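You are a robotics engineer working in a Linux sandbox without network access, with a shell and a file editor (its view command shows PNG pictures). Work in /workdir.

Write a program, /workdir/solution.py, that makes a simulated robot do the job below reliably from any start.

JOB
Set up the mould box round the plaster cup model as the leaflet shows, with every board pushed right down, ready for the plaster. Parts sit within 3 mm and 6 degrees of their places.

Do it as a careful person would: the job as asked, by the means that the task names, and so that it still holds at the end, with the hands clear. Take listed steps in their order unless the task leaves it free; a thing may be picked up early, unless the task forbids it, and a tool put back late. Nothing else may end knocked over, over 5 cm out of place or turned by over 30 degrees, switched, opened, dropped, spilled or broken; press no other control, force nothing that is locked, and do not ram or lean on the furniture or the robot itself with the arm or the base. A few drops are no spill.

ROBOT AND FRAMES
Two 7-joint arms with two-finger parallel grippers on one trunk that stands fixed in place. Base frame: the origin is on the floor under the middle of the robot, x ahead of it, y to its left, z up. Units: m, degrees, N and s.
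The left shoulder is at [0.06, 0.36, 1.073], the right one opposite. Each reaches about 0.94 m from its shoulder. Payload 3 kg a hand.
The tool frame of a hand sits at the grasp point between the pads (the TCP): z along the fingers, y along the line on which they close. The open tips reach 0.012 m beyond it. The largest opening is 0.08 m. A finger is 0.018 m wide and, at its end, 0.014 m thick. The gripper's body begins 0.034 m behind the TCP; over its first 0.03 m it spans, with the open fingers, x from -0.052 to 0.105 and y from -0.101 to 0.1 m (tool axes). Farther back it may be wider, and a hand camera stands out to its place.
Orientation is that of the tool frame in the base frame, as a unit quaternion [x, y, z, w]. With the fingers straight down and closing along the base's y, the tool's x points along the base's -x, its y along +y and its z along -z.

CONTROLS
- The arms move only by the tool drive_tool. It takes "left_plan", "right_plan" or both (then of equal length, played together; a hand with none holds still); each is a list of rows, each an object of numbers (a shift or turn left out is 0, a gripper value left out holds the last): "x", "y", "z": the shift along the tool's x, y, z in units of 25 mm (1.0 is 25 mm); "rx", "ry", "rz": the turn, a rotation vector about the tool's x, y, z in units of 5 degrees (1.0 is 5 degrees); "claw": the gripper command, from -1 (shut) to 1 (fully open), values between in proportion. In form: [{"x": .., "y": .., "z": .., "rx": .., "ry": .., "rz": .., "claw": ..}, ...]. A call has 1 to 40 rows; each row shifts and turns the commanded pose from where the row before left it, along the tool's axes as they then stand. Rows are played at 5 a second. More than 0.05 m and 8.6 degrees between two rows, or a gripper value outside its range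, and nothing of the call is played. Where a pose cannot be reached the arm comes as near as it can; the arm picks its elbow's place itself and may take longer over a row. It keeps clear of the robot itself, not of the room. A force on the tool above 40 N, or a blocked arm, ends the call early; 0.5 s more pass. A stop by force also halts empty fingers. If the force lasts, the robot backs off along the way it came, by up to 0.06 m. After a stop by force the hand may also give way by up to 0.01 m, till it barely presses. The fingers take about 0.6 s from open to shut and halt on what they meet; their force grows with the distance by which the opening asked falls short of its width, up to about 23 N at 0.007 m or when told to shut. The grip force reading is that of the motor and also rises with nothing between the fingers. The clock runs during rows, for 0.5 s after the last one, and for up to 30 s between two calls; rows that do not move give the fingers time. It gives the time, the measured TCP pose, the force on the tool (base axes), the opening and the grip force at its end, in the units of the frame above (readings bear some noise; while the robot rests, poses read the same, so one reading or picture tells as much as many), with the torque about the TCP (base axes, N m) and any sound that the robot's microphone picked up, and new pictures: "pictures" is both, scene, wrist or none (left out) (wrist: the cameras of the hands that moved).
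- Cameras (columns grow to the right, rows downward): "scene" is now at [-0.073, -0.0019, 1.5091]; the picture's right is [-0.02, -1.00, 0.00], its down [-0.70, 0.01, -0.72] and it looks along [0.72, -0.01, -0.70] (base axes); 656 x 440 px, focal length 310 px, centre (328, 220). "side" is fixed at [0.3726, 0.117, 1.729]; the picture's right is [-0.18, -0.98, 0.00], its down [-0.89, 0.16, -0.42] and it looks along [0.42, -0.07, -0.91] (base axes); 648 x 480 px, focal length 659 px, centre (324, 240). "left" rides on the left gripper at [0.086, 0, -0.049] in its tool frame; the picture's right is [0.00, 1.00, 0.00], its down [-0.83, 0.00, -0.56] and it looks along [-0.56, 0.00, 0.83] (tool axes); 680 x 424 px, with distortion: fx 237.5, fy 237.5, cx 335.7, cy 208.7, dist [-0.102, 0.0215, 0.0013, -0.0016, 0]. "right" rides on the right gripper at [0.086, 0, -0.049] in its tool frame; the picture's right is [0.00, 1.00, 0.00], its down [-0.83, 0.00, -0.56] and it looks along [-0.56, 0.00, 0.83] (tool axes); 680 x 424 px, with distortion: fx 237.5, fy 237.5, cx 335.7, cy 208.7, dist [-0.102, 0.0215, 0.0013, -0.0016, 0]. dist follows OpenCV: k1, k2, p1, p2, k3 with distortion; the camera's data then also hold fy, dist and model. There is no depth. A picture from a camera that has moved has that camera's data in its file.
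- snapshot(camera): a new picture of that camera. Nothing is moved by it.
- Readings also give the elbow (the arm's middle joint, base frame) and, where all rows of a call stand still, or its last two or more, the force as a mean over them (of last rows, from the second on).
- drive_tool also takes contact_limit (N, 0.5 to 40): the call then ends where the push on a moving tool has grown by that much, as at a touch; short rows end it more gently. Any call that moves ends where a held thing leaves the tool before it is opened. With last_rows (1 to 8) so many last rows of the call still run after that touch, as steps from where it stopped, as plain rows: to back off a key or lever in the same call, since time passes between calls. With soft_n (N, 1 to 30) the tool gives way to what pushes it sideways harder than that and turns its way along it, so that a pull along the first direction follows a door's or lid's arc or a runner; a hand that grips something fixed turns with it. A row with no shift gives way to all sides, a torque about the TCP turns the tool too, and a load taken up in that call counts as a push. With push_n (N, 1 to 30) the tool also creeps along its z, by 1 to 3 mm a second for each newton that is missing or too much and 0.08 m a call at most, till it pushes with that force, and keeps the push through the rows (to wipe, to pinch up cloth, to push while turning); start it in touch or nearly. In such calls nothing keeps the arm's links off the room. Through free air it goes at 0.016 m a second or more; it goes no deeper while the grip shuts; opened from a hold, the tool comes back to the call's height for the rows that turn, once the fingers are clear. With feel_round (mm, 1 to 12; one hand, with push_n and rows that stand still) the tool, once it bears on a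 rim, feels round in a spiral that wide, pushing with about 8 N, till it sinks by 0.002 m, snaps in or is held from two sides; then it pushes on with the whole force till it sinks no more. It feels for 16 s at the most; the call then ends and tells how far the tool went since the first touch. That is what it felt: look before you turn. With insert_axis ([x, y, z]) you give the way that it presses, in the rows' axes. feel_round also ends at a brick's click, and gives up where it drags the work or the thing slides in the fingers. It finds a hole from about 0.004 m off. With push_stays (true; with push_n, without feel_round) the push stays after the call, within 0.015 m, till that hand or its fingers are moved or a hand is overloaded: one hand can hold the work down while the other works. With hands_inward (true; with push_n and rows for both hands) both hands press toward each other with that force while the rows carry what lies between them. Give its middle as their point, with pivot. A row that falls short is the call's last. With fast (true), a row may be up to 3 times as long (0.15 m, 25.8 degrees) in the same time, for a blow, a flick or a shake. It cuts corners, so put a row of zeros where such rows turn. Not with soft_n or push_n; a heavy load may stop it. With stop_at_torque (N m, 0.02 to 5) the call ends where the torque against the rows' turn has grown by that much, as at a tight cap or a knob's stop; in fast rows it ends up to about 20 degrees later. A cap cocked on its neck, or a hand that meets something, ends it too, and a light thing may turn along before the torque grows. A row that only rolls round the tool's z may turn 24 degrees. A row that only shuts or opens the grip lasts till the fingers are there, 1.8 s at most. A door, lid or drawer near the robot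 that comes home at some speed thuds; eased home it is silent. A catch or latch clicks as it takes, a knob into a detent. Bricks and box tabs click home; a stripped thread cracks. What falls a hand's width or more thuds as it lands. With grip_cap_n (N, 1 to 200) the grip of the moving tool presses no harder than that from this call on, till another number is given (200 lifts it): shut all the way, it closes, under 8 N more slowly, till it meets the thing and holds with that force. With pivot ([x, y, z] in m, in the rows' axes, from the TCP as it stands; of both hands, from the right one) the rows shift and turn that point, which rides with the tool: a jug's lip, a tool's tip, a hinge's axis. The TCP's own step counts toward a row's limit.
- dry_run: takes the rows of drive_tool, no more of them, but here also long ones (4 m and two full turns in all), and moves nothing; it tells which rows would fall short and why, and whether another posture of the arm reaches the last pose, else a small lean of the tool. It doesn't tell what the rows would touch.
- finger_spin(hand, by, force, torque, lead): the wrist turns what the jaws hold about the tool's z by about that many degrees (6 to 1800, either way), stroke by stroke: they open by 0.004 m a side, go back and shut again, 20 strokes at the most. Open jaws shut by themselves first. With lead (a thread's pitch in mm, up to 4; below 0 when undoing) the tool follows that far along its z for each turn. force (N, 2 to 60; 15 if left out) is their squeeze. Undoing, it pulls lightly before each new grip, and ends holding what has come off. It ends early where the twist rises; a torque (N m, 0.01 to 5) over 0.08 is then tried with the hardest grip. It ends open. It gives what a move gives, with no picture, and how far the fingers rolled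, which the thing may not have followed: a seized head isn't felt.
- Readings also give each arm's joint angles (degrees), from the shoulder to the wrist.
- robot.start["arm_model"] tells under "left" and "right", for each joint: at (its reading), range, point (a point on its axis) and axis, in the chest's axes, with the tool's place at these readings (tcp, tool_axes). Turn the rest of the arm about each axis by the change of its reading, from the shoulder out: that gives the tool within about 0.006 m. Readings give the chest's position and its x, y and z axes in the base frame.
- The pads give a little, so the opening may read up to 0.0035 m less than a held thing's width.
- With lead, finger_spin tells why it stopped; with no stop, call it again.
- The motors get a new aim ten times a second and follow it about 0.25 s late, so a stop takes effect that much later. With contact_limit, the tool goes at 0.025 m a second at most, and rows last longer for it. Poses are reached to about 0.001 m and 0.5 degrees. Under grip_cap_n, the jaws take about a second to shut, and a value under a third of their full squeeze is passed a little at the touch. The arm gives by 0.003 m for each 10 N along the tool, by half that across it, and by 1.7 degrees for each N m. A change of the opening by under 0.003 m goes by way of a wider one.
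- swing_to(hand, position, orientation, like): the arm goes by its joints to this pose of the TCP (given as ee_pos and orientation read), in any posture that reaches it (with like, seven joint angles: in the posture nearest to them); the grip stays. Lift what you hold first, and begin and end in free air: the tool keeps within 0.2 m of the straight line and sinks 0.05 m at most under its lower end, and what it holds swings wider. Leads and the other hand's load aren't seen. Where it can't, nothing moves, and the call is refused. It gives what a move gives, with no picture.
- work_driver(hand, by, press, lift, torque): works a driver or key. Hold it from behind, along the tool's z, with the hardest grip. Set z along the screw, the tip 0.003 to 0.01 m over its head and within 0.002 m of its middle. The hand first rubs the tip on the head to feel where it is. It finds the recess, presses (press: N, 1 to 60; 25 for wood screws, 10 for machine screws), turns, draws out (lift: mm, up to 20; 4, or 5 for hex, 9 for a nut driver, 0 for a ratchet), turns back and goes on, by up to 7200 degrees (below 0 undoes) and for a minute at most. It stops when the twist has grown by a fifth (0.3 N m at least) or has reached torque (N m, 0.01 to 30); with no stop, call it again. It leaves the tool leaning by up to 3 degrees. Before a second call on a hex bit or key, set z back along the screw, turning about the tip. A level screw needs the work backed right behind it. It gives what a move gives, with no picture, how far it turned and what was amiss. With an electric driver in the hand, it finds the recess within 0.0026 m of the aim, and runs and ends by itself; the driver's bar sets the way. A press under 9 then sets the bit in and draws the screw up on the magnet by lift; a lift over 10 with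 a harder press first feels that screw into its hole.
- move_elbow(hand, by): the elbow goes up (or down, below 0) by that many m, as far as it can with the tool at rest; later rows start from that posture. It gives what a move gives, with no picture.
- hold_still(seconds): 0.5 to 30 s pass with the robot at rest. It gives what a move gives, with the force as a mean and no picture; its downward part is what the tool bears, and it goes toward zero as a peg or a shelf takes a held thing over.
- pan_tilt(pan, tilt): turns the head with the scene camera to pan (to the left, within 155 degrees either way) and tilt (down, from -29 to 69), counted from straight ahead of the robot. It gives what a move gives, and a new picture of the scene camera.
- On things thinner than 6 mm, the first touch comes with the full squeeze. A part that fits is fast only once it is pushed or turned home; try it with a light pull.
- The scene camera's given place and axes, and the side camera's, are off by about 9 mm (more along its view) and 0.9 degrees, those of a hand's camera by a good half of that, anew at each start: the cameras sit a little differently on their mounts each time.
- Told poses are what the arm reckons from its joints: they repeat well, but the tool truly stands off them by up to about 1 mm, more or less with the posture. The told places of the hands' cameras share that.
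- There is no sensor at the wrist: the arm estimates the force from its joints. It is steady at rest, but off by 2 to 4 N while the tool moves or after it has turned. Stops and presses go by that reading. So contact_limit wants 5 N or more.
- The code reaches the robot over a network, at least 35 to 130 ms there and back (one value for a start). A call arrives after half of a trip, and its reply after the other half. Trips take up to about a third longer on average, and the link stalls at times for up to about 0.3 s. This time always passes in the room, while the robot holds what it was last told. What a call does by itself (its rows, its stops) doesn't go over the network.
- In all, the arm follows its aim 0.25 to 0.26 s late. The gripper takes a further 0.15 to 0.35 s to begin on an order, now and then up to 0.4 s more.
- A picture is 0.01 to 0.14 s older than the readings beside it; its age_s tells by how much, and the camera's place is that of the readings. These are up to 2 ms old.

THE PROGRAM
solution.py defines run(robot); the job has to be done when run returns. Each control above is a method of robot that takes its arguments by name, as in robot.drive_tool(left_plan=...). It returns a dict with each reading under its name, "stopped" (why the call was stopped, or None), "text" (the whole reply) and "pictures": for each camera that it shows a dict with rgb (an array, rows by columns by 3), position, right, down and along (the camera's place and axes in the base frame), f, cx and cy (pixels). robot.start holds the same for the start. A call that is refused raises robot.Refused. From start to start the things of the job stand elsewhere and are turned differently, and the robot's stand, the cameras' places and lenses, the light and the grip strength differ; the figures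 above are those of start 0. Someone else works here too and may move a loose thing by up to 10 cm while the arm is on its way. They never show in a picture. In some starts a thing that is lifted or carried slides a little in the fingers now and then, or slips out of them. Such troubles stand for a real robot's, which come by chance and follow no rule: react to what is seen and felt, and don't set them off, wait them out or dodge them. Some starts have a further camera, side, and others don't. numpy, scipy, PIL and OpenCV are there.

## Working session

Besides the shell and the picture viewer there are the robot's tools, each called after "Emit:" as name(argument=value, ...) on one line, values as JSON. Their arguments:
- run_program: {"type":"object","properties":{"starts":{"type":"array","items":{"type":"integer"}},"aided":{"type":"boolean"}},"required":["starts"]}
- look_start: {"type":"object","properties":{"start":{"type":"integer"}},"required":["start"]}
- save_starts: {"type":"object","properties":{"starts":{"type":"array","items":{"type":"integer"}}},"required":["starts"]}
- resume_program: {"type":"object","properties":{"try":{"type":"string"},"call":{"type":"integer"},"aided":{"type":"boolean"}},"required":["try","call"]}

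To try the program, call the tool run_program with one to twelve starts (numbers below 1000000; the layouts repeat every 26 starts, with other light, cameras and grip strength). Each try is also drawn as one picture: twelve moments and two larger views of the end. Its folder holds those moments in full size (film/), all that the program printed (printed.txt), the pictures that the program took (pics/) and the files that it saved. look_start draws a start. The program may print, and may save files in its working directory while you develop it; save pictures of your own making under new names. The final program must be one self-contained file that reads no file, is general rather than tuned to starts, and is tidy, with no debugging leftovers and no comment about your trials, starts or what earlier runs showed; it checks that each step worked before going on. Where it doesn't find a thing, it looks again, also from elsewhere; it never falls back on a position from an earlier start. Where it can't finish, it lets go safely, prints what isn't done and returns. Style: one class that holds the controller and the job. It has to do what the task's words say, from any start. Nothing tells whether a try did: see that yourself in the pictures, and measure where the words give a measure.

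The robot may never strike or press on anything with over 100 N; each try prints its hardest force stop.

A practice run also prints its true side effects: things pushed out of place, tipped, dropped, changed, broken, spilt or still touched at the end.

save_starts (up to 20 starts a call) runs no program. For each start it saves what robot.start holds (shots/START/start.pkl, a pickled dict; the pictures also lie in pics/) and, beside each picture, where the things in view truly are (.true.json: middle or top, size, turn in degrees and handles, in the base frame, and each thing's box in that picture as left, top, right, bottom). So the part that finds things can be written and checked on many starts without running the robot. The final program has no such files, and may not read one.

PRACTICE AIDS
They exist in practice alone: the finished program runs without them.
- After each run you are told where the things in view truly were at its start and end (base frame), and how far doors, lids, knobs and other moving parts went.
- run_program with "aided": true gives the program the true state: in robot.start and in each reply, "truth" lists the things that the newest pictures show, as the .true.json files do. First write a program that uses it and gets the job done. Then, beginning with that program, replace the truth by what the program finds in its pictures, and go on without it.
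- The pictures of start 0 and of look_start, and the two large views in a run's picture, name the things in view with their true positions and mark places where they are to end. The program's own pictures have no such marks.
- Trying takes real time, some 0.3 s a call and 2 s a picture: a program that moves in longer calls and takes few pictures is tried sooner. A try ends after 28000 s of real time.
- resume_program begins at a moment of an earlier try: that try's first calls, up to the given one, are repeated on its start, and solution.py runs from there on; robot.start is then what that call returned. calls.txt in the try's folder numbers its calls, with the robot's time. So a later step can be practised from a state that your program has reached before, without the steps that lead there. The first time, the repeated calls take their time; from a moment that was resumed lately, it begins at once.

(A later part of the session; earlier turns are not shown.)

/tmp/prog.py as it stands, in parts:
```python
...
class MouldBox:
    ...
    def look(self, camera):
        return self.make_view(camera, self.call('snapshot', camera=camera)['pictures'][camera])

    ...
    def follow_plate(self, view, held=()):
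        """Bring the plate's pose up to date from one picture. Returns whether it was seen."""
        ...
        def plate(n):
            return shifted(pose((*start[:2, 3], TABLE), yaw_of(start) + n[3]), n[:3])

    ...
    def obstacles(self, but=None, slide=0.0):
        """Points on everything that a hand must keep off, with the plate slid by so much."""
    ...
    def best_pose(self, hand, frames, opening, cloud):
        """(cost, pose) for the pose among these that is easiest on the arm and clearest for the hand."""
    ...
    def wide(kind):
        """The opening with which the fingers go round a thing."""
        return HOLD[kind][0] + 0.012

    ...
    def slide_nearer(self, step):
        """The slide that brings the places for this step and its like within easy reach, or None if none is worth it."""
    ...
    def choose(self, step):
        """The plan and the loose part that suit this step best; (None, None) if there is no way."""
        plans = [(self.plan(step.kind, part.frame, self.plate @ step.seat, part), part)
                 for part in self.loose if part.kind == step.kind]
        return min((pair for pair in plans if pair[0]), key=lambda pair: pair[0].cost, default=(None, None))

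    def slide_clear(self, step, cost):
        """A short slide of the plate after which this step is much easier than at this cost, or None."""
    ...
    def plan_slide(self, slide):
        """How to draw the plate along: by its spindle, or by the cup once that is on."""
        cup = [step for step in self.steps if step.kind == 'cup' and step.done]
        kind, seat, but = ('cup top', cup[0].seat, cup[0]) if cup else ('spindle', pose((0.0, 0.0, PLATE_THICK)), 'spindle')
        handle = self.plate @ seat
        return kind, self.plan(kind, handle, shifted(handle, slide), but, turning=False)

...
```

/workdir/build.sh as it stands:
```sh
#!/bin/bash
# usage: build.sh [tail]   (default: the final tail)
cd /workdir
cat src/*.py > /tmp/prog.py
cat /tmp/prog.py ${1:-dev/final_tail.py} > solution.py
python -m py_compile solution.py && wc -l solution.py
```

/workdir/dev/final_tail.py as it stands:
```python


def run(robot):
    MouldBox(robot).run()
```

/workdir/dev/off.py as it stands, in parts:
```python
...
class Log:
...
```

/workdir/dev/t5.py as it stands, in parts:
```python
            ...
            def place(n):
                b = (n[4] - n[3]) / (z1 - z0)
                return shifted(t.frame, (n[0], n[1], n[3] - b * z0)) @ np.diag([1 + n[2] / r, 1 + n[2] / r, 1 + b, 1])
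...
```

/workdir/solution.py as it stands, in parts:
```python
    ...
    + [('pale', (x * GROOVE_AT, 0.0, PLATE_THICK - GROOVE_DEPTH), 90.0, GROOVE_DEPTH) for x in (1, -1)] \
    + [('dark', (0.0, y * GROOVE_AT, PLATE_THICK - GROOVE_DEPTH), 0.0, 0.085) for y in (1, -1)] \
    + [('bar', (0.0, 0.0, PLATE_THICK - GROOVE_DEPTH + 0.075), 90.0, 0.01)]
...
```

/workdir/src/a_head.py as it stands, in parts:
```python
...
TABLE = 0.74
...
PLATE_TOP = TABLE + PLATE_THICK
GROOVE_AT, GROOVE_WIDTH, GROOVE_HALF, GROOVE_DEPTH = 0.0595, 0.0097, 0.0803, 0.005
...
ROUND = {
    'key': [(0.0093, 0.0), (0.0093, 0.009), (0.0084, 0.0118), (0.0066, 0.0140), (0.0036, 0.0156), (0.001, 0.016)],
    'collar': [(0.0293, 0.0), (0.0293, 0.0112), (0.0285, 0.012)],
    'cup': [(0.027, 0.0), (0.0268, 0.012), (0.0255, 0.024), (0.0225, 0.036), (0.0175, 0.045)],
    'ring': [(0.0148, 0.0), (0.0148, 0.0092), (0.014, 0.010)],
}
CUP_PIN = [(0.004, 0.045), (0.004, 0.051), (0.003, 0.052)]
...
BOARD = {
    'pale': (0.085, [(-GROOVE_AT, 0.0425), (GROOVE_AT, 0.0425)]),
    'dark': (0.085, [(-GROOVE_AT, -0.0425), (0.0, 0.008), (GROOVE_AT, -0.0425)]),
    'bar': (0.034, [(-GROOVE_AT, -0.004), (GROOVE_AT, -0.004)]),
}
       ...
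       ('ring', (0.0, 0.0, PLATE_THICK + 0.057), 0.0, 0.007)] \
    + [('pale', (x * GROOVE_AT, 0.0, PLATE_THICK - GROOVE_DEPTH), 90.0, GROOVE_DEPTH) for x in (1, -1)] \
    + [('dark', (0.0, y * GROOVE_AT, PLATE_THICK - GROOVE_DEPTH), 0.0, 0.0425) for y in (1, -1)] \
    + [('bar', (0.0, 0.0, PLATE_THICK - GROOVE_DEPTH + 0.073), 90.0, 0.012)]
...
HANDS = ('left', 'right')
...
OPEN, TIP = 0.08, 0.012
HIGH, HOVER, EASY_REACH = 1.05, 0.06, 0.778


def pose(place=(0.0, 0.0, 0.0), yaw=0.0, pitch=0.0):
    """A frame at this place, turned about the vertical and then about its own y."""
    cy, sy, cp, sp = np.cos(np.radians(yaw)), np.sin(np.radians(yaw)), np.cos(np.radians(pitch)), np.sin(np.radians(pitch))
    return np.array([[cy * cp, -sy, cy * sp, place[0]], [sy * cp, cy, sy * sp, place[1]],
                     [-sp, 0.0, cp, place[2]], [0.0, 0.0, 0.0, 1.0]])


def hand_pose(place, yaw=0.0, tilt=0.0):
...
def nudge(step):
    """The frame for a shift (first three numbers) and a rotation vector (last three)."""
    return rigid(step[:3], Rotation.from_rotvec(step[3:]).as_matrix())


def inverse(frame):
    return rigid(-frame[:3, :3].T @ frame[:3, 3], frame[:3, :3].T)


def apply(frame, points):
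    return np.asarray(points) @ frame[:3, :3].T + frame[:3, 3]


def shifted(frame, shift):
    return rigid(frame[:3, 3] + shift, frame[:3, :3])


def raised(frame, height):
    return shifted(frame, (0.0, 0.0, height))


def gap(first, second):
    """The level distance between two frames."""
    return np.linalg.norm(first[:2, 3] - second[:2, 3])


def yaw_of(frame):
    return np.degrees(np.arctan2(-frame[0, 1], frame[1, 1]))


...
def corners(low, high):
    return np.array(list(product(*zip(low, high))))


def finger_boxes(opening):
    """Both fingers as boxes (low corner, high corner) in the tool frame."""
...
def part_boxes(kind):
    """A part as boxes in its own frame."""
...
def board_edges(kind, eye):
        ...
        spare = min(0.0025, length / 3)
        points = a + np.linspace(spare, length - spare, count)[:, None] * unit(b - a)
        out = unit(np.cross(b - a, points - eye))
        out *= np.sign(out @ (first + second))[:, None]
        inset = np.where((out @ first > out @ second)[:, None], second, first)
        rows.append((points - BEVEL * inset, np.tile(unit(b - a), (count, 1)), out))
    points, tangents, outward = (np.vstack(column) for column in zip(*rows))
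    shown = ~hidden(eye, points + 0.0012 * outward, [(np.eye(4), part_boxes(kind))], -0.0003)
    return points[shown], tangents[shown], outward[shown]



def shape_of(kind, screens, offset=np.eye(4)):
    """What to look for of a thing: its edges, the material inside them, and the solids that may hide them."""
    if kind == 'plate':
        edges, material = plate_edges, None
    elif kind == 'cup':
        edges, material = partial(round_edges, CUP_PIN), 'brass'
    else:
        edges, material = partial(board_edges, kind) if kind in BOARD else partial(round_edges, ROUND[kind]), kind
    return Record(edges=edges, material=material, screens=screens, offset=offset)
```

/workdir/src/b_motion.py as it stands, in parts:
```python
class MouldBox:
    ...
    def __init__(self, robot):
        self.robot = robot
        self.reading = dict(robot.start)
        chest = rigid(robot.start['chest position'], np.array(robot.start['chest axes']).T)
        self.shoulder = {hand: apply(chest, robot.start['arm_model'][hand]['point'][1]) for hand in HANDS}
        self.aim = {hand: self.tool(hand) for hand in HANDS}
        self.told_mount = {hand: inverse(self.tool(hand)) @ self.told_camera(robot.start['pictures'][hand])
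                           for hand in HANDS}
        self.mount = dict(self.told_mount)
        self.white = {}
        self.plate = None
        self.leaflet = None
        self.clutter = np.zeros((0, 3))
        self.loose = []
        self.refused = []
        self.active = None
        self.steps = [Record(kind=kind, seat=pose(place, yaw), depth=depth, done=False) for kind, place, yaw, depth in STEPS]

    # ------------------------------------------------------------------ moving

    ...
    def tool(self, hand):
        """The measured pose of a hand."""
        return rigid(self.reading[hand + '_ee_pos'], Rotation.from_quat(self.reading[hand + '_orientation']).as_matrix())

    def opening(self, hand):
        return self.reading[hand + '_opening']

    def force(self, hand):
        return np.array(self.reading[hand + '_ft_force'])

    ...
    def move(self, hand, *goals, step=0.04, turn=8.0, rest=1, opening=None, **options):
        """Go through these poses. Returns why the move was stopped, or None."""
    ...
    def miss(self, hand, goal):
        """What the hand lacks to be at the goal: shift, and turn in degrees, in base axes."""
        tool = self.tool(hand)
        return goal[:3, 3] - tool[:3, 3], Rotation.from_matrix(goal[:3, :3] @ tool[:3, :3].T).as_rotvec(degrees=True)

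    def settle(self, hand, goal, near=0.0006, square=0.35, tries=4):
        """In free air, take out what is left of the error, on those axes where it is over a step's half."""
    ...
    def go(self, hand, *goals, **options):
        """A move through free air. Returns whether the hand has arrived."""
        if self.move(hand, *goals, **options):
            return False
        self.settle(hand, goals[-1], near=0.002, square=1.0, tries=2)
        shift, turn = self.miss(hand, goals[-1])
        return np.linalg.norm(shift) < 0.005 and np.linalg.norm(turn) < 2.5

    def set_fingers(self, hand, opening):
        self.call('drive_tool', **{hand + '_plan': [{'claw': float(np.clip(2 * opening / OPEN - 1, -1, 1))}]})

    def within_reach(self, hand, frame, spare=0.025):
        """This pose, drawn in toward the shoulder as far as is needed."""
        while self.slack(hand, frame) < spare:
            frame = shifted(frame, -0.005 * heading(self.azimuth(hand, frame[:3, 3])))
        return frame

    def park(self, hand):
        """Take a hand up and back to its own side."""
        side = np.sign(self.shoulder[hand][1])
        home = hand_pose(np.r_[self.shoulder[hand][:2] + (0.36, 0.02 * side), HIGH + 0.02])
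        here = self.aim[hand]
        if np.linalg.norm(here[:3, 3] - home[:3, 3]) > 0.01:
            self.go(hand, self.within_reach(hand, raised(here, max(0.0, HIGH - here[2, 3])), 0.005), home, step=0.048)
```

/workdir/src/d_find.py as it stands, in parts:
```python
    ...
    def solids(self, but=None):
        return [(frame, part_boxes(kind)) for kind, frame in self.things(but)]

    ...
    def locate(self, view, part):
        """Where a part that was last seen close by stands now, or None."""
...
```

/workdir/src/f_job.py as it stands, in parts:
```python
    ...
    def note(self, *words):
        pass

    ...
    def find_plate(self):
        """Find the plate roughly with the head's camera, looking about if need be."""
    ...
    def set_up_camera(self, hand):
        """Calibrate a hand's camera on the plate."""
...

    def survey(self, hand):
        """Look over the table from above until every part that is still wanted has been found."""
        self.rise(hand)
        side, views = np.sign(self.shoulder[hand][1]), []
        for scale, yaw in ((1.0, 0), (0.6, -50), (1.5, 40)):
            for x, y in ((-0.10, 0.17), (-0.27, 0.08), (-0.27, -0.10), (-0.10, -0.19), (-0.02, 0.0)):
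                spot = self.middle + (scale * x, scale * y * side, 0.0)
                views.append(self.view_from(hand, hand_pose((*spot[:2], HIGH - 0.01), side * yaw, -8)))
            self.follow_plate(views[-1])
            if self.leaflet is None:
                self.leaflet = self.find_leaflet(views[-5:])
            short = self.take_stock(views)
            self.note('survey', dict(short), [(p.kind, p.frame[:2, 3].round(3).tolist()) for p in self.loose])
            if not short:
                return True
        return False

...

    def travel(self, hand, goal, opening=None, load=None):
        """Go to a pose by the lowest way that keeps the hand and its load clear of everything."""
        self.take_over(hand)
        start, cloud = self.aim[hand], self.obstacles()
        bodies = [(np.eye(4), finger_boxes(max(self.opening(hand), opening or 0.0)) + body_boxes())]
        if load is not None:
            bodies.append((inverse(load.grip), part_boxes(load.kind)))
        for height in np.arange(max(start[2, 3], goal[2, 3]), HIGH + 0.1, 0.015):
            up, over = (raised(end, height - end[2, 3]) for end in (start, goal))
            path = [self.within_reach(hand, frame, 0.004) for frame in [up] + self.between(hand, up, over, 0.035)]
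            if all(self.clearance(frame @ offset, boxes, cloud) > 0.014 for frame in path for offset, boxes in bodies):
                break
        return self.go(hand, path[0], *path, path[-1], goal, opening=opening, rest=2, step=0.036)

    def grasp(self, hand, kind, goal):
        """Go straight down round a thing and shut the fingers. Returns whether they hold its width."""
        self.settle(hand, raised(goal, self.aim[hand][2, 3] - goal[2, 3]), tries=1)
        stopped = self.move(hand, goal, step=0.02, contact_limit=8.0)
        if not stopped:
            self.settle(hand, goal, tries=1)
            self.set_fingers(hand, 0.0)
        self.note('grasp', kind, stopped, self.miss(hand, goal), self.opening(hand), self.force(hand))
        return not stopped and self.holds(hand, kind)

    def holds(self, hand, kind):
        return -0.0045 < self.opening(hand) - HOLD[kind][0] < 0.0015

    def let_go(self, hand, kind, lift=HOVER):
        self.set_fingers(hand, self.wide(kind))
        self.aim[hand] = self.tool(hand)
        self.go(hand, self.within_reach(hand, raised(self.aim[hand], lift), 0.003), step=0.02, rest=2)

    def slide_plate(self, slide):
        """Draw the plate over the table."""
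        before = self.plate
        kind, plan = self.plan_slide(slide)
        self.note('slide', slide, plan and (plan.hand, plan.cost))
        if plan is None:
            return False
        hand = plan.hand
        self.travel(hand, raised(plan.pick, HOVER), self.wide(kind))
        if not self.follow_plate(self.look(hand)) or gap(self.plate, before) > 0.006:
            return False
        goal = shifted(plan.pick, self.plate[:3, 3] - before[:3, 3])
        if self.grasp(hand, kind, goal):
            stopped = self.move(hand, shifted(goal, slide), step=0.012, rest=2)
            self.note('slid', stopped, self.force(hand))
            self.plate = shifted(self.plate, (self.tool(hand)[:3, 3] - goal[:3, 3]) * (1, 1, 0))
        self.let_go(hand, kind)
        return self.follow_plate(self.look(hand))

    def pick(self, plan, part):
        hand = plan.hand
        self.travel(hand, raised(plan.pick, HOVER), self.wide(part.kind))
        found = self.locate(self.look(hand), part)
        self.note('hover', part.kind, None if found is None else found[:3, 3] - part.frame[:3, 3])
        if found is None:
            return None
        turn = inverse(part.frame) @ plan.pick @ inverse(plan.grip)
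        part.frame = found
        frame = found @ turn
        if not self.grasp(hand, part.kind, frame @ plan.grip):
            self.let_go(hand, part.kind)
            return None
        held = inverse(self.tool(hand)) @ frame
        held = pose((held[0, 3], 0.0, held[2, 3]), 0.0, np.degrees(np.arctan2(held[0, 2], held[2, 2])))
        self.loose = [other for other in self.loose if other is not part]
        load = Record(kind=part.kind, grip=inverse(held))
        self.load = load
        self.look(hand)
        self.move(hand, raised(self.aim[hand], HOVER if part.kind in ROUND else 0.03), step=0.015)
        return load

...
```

View /tmp/m.png

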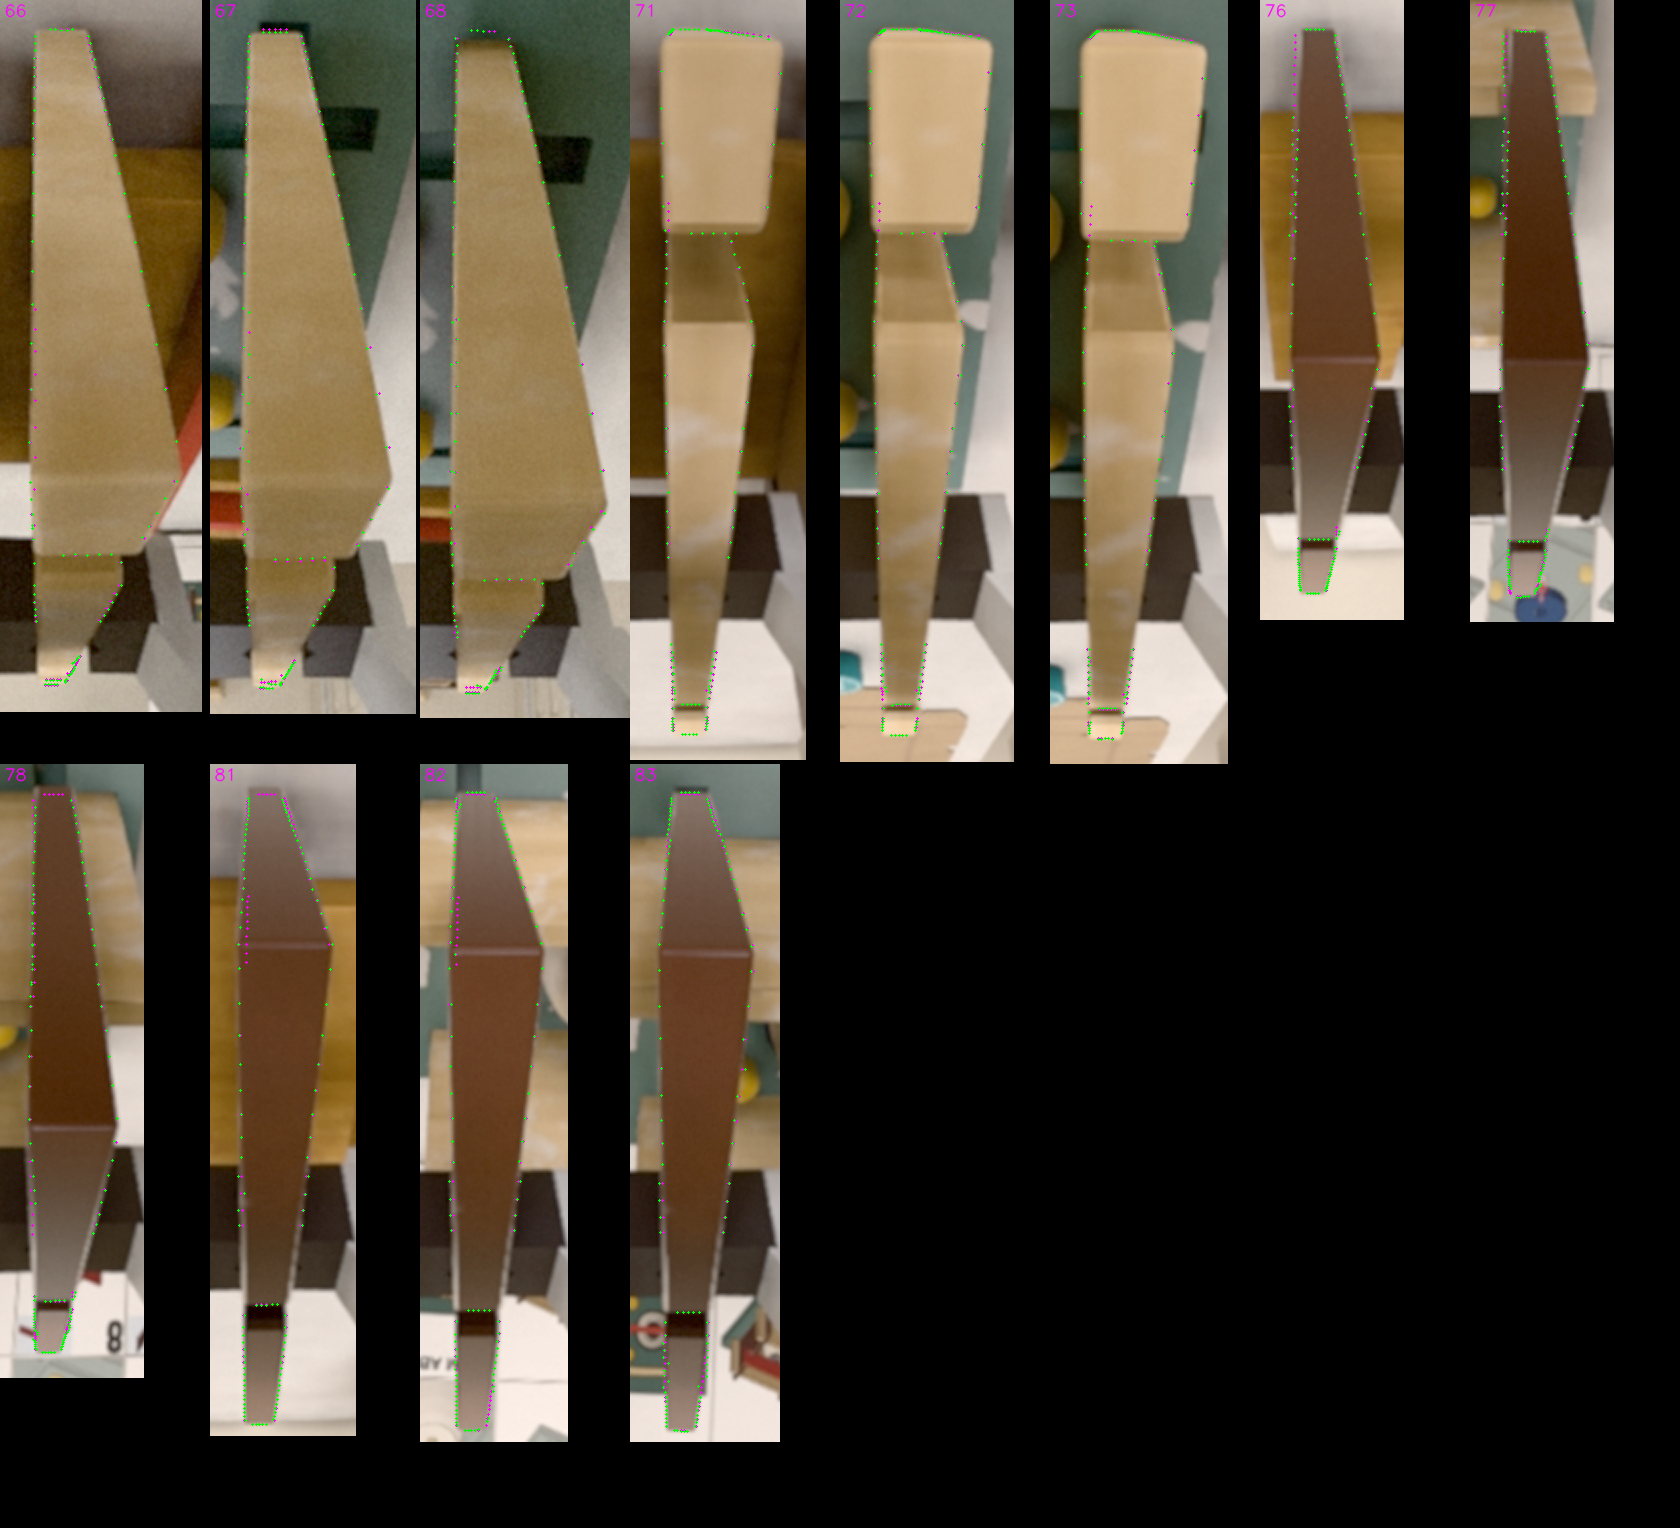

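```bash
cd /workdir && python - <<'E'
p='src/a_head.py'; s=open(p).read()
s=s.replace("90.0, GROOVE_DEPTH) for x in (1, -1)]","90.0, GROOVE_DEPTH) for x in (1, -1)]").replace("0.0, 0.0425) for y in (1, -1)]","0.0, 0.085) for y in (1, -1)]")
s=s.replace("""    elif kind == 'cup':
        edges, material = partial(round_edges, CUP_PIN), 'brass'
""","""    elif kind == 'cup':
        edges, material = partial(round_edges, CUP_PIN), 'brass'
    elif kind == 'cup body':
        edges, material = partial(round_edges, ROUND['cup']), 'cup'
""")
s=s.replace("""    return points[shown], tangents[shown], outward[shown]



""","""    return points[shown], tangents[shown], outward[shown]


""")
s=s.replace("HIGH, HOVER, EASY_REACH = 1.05, 0.06, 0.778\n","""HIGH, HOVER, EASY_REACH = 1.05, 0.06, 0.778
OVER_ALL = PLATE_TOP + 0.095
# Where to try next, in a part's own x and y, when it has come down on a rim.
HOPS = 0.0013 * np.array([(0, 0), (0, 0), (1, 0), (-1, 0), (0, 1), (0, -1), (1, 1), (-1, -1), (1, -1), (-1, 1),
                          (2, 0), (-2, 0), (0, 2), (0, -2)])


class Stuck(Exception):
    \"\"\"The job can't go on.\"\"\"
""")
s=s.rstrip('\n')+'\n\n'
open(p,'w').write(s)
p='src/b_motion.py'; s=open(p).read()
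s=s.replace("        self.active = None\n","        self.active = None\n        self.load = None\n        self.cramped = set()\n")
open(p,'w').write(s)
p='src/d_find.py'; s=open(p).read()
s+='''
    def fit_held(self, view):
        """Fit the part that the hand holds. Its frame is returned in the base frame."""
        kind, grip = self.load.kind, self.load.grip
        base, screens = view.tool @ inverse(grip), self.solids() + [(self.plate, part_boxes('plate'))]
        if kind in ROUND:
            return self.fit([view], lambda n: base @ pose((*n, 0.0)), [shape_of('cup body' if kind == 'cup' else kind, screens)],
                            (0.004, 0.0007), (8, 4, 2))
        pivot = pose(grip[:3, 3])
        return self.fit([view], lambda n: base @ pivot @ nudge(n) @ inverse(pivot), [shape_of(kind, screens)],
                        (0.003, 0.0005, 0.003, 0.005, 0.04, 0.005), (10, 6, 3, 2))

    def in_place(self, view, step):
        """Whether the picture shows a step's part in its seat."""
        seat = self.plate @ step.seat
        screens = self.solids(step) + [(self.plate, part_boxes('plate'))]
        fit = self.fit([view], lambda n: shifted(seat, (*n, 0.0)), [shape_of(step.kind, screens)], (0.003, 0.003), (5, 3, 2))
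        filled = self.filled(view, step.kind, fit.frame, step)
        self.note('in place', step.kind, fit.numbers, fit.share, fit.count, filled)
        return fit.share > 0.5 and gap(fit.frame, seat) < 0.0025 and (filled or 0.0) > 0.4
'''
open(p,'w').write(s)

p='src/f_job.py'; s=open(p).read()
head=s[:s.index("    def slide_plate(self, slide):")]
head=head.replace('''    def survey(self, hand):''','''    def get_ready(self):
        """Set up both hand cameras, take stock, and turn the plate's frame to face the leaflet."""
        if not self.find_plate():
            raise Stuck('the casting plate was not found')
        for hand in HANDS[::-1]:
            if not self.set_up_camera(hand):
                raise Stuck(f'the {hand} hand cannot see the plate clearly')
        self.middle = self.plate[:3, 3]
        self.survey(self.active)
        ahead = np.degrees(np.arctan2(self.middle[1], self.middle[0])) if self.leaflet is None else yaw_of(self.leaflet)
        self.plate = self.plate @ pose(yaw=90.0 * round((ahead - yaw_of(self.plate)) / 90.0))

    def survey(self, hand):''')
head=head.replace("self.note('survey', dict(short), [(p.kind, p.frame[:2, 3].round(3).tolist()) for p in self.loose])","self.note('survey', dict(short), self.plate[:2, 3])")
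head=head.replace("        self.note('grasp', kind, stopped, self.miss(hand, goal), self.opening(hand), self.force(hand))\n","        self.note('grasp', kind, bool(stopped), self.miss(hand, goal)[0], self.opening(hand))\n")
body='''    def slide_plate(self, slide):
        """Draw the plate over the table."""
        before = self.plate
        kind, plan = self.plan_slide(slide)
        self.note('slide', kind, slide, plan and (plan.hand, float(plan.cost)))
        if plan is None:
            return
        hand = plan.hand
        self.travel(hand, raised(plan.pick, HOVER + 0.02), self.wide(kind))
        if not self.follow_plate(self.look(hand)) or gap(self.plate, before) > 0.006:
            self.survey(hand)
            return
        goal = shifted(plan.pick, self.plate[:3, 3] - before[:3, 3])
        if self.grasp(hand, kind, goal):
            self.move(hand, shifted(goal, slide), step=0.012, rest=2)
            self.note('slid', self.force(hand))
            self.plate = shifted(self.plate, (self.tool(hand)[:3, 3] - goal[:3, 3]) * (1, 1, 0))
        self.let_go(hand, kind)
        if not self.follow_plate(self.look(hand)):
            self.survey(hand)

    def pick(self, plan, part):
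        """Take up a part. Returns whether it is in the hand."""
        hand, kind = plan.hand, part.kind
        turn = inverse(part.frame) @ plan.pick @ inverse(plan.grip)
        heights = [HOVER] if kind in BOARD else [OVER_ALL - TABLE, HOVER]
        for height in heights:
            goal = raised(part.frame @ turn @ plan.grip, height)
            if not self.travel(hand, self.within_reach(hand, goal, 0.004), self.wide(kind)):
                self.refused.append((hand, plan.pick))
                return False
            view, before = self.look(hand), self.plate
            found = self.locate(view, part)
            self.note('hover', kind, None if found is None else found[:3, 3] - part.frame[:3, 3])
            if found is None:
                return False
            part.frame = found
        frame = part.frame @ turn
        if not self.grasp(hand, kind, frame @ plan.grip):
            self.let_go(hand, kind)
            return False
        held = inverse(self.tool(hand)) @ frame
        held = pose((held[0, 3], 0.0, held[2, 3]), 0.0, np.degrees(np.arctan2(held[0, 2], held[2, 2])))
        self.loose = [other for other in self.loose if other is not part]
        self.load = Record(kind=kind, hand=hand, grip=inverse(held), part=part, taken=self.tool(hand))
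        fit = self.fit_held(self.look(hand))
        self.load.mark = fit.numbers
        self.note('taken', fit.numbers, fit.share)
        self.move(hand, raised(self.aim[hand], 0.03), step=0.012)
        return True

    def check_load(self, view):
        """Whether the part still sits in the fingers where it is thought to; a board's small shifts are followed."""
        load = self.load
        if not self.holds(load.hand, load.kind):
            self.note('LOST', self.opening(load.hand))
            return False
        fit = self.fit_held(view)
        self.note('held', fit.numbers, fit.share, self.opening(load.hand))
        if load.kind in ROUND:
            return fit.share > 0.45 and abs(fit.numbers[0] - load.mark[0]) < 0.0015
        if fit.share > 0.65:
            load.grip = inverse(fit.frame) @ view.tool
        return fit.share > 0.65

    def put_back(self):
        """Set the load down where it was taken, if it is still in the fingers."""
        load = self.load
        if self.opening(load.hand) > 0.004:
            self.travel(load.hand, raised(load.taken, 0.04))
            self.settle(load.hand, raised(load.taken, 0.04))
            self.look(load.hand)
            self.move(load.hand, raised(load.taken, -0.002), step=0.003, contact_limit=6.0)
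            self.note('put back', self.miss(load.hand, load.taken)[0])
            self.look(load.hand)
        self.let_go(load.hand, load.kind)
        self.load = None
        self.look(load.hand)

    def place_pose(self, step):
        """How the load is to be turned in its seat for the easiest pose of the hand, or None if there is none."""
        load, seat = self.load, self.plate @ step.seat
        turns = [pose(yaw=yaw) for yaw in ((0.0, 180.0) if load.kind in BOARD else np.arange(0.0, 360.0, 15.0))]
        _, frame = self.best_pose(load.hand, [seat @ turn @ load.grip for turn in turns], self.wide(load.kind), self.obstacles())
        return None if frame is None else inverse(seat) @ frame @ inverse(load.grip)

    def sight(self):
        """Look at the load and the plate under it. Returns whether both are known now."""
        load = self.load
        view, before = self.look(load.hand), self.plate
        if not self.check_load(view):
            return False
        seen = self.follow_plate(view, [(view.tool @ inverse(load.grip), part_boxes(load.kind))])
        self.note('plate', seen, self.plate[:3, 3] - before[:3, 3], float(yaw_of(self.plate) - yaw_of(before)))
        return True

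    def put(self, plan, step):
        """Carry the load to its seat and push it in. Returns whether it is down."""
        load, hand = self.load, plan.hand
        turn = inverse(self.plate @ step.seat) @ plan.place @ inverse(plan.grip)

        def goal(height, hop=(0.0, 0.0)):
            return raised(self.plate @ step.seat @ turn @ pose((*hop, 0.0)) @ load.grip, height)

        for _ in range(3):
            before, seat = self.plate, self.plate @ step.seat
            over = goal(max(step.depth + 0.02, OVER_ALL - 0.04 - seat[2, 3]))
            if not self.travel(hand, self.within_reach(hand, over, 0.004)) or not self.sight():
                return False
            if gap(self.plate, before) < 0.005:
                break
            turn = self.place_pose(step)
            if turn is None:
                return False
        height = step.depth + 0.006
        self.go(hand, goal(height), step=0.02, rest=2)
        for number, hop in enumerate(HOPS):
            if not self.sight():
                return False
            self.move(hand, goal(height, hop))
            self.settle(hand, goal(height, hop))
            before = self.miss(hand, goal(height, hop))
            stopped = self.move(hand, goal(-0.004, hop), step=0.003, contact_limit=10.0 if load.kind in ROUND else 18.0)
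            short = -self.miss(hand, goal(0.0))[0][2]
            self.note('PUSH', number, bool(stopped), float(short), 'before', *before, 'after', self.miss(hand, goal(0.0, hop))[0][:2], self.force(hand))
            if short < 0.002:
                self.aim[hand] = self.tool(hand)
                self.check_load(self.look(hand))
                return True
            height = short + 0.005
            self.move(hand, goal(height, hop), step=0.005, rest=2)
        self.move(hand, goal(step.depth + 0.01), step=0.005)
        return False

    def press(self, hand, kind, top):
        """Push a board right down with the shut fingertips. Returns how far its top is above where it should be."""
        self.set_fingers(hand, 0.0)
        self.move(hand, raised(top, 0.006), step=0.02)
        self.move(hand, raised(top, -0.008), step=0.002, contact_limit=20.0)
        proud = -self.miss(hand, top)[0][2]
        self.note('pressed', float(proud), self.force(hand))
        self.aim[hand] = self.tool(hand)
        self.move(hand, raised(self.aim[hand], 0.01), step=0.005, rest=0)
        self.go(hand, self.within_reach(hand, raised(self.aim[hand], HOVER - 0.02), 0.003), step=0.02, rest=2, opening=0.03)
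        return proud

    def make_room(self, step):
        """The plan and the part for a step, after sliding the plate if that makes it easier."""
        group = 'board' if step.kind in BOARD else step.kind
        slide = None if group in self.cramped else self.slide_nearer(step)
        if slide is not None:
            self.slide_plate(slide)
        plan, part = self.choose(step)
        if plan is None or plan.cost > 4.0:
            slide = self.slide_clear(step, plan.cost if plan else np.inf)
            if slide is not None:
                self.cramped.add(group)
                self.slide_plate(slide)
                plan, part = self.choose(step)
        return plan, part

    def attempt(self, step):
        """One go at a step. Returns whether its part is now in place."""
        if not any(part.kind == step.kind for part in self.loose):
            return False
        plan, part = self.make_room(step)
        self.note('STEP', step.kind, plan and (plan.hand, float(plan.cost), plan.grip[:3, 3], float(np.degrees(np.arcsin(plan.grip[0, 2])))))
        if plan is None or not self.pick(plan, part):
            return False
        if not self.put(plan, step):
            self.put_back()
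            return False
        hand, down = plan.hand, self.tool(plan.hand)
        self.load = None
        step.done = True
        if step.kind in BOARD:
            self.let_go(hand, step.kind, 0.03)
            rise = (self.plate @ step.seat)[2, 3] + BOARD[step.kind][0] - apply(down, corners(*finger_boxes(0.0)[0]))[:, 2].min()
            self.press(hand, step.kind, raised(down, rise))
        else:
            self.let_go(hand, step.kind)
        view = self.look(hand)
        self.follow_plate(view)
        self.note('verified', self.in_place(view, step))
        return True

    def run(self):
        try:
            self.get_ready()
            for step in self.steps:
                for _ in range(5):
                    if self.attempt(step):
                        break
                    self.survey(self.active)
                else:
                    raise Stuck(f'the {step.kind} could not be put in place')
        except Stuck as trouble:
            print('Not finished:', trouble)
        for hand in HANDS:
            self.park(hand)
'''
head=head.replace('''    def travel(self, hand, goal, opening=None, load=None):''','''    def travel(self, hand, goal, opening=None):''').replace('''        if load is not None:
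            bodies.append((inverse(load.grip), part_boxes(load.kind)))''','''        if self.load is not None:
            bodies.append((inverse(self.load.grip), part_boxes(self.load.kind)))''')
open(p,'w').write(head+body)
E
grep -n "def travel" -A16 src/f_job.py
```

```text
85:    def travel(self, hand, goal, opening=None):
86-        """Go to a pose by the lowest way that keeps the hand and its load clear of everything."""
87-        self.take_over(hand)
88-        start, cloud = self.aim[hand], self.obstacles()
89-        bodies = [(np.eye(4), finger_boxes(max(self.opening(hand), opening or 0.0)) + body_boxes())]
90-        if self.load is not None:
91-            bodies.append((inverse(self.load.grip), part_boxes(self.load.kind)))
92-        for height in np.arange(max(start[2, 3], goal[2, 3]), HIGH + 0.1, 0.015):
93-            up, over = (raised(end, height - end[2, 3]) for end in (start, goal))
94-            path = [self.within_reach(hand, frame, 0.004) for frame in [up] + self.between(hand, up, over, 0.035)]
95-            if all(self.clearance(frame @ offset, boxes, cloud) > 0.014 for frame in path for offset, boxes in bodies):
96-                break
97-        return self.go(hand, path[0], *path, path[-1], goal, opening=opening, rest=2, step=0.036)
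98-
99-    def grasp(self, hand, kind, goal):
100-        """Go straight down round a thing and shut the fingers. Returns whether they hold its width."""
101-        self.settle(hand, raised(goal, self.aim[hand][2, 3] - goal[2, 3]), tries=1)
```

```bash
cd /workdir && df -h . | tail -1; du -sh runs/008_start0/* ; ls runs/008_start0/pics | head -8; ls runs/008_start0/pics | wc -l; head -5 runs/008_start0/calls.txt | cut -c1-200; python - <<'E'
import sys; sys.path.insert(0,'dev')
from off import *
L=Log(8,0); print(len(L.log), [e['call'] for e in L.log[:6]]); print(L.log[20]['truth'][:2]); print([ (k,type(v)) for k,v in L.start.items()])
E
```

```text
/dev/vda        252G  2.1G   80G   3% /
8.0K	runs/008_start0/calls.txt
2.5M	runs/008_start0/film
1.4M	runs/008_start0/film.png
76M	runs/008_start0/log.pkl
16K	runs/008_start0/notes.txt
35M	runs/008_start0/pics
0	runs/008_start0/printed.txt
64K	runs/008_start0/solution.py
000_left.json
000_left.png
000_right.json
000_right.png
000_scene.json
000_scene.png
000_side.json
000_side.png
178
1 2.2 s drive_tool
2 3.4 s drive_tool
3 6.1 s drive_tool
4 6.2 s snapshot
5 9.4 s drive_tool
85 [4, 6, 8, 10, 12, 15]
[{'name': 'casting plate', 'centre': [0.748, 0.057, 0.769], 'size': [0.18, 0.18, 0.058], 'yaw': -88.0, 'tilt': 0, 'foot_top_z': [0.74, 0.798]}, {'name': 'mould key', 'centre': [0.787, 0.022, 0.772], 'size': [0.019, 0.019, 0.016], 'yaw': -100.0, 'tilt': 0, 'foot_top_z': [0.764, 0.78]}]
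[('stopped', <class 'NoneType'>), ('text', <class 'str'>), ('time', <class 'float'>), ('left_ee_pos', <class 'list'>), ('left_orientation', <class 'list'>), ('left_ft_force', <class 'list'>), ('left_moment', <class 'list'>), ('left_opening', <class 'float'>), ('left_grip_force', <class 'float'>), ('left_joint angles', <class 'list'>), ('left_elbow', <class 'list'>), ('right_ee_pos', <class 'list'>), ('right_orientation', <class 'list'>), ('right_ft_force', <class 'list'>), ('right_moment', <class 'list'>), ('right_opening', <class 'float'>), ('right_grip_force', <class 'float'>), ('right_joint angles', <class 'list'>), ('right_elbow', <class 'list'>), ('chest position', <class 'list'>), ('chest axes', <class 'list'>), ('head pan, tilt', <class 'list'>), ('truth', <class 'list'>), ('pictures', <class 'dict'>), ('arm_model', <class 'dict'>)]
```

```bash
cd /workdir && cat > dev/tail.py <<'E'


import copy, pickle, time, traceback
np.set_printoptions(precision=4, suppress=True, linewidth=200)


class Logged(MouldBox):
    def __init__(self, robot):
        self.log, self.lines, self.count = [], [], 0
        super().__init__(robot)

    def state(self):
        return copy.deepcopy({k: v for k, v in vars(self).items() if k not in ('robot', 'log', 'lines', 'reading', 'clutter')})

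    def call(self, control, **arguments):
        self.count += 1
        reply = super().call(control, **arguments)
        heard = [line for line in reply['text'].split('\n') if 'sound' in line or 'hear' in line]
        if reply.get('stopped') or heard:
            self.note('  !', control, (reply.get('stopped') or '')[:90], *heard)
        return reply

    def look(self, camera):
        view = super().look(camera)
        kept = copy.copy(view)
        kept.colours = {}
        self.log.append(dict(view=kept, call=self.count, state=self.state(), clutter=self.clutter, truth=self.reading.get('truth')))
        self.lines.append('      [view %d call %d]' % (len(self.log) - 1, self.count))
        return view

    def note(self, *words):
        self.lines.append('%4d %6.1f ' % (self.count, self.reading['time']) + ' '.join('%.4f' % w if isinstance(w, float) else str(w) for w in words).replace('array', ''))


def run(robot):
    job = Logged(robot)
    try:
        job.run()
    except Exception:
        print(traceback.format_exc()[-700:])
    pickle.dump(dict(start=dict(robot.start), log=job.log, end=job.state()), open('log.pkl', 'wb'))
    open('notes.txt', 'w').write('\n'.join(job.lines) + '\n')
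E
./build.sh dev/tail.py && python -m pyflakes solution.py 2>/dev/null
```

```text
1422 solution.py
```

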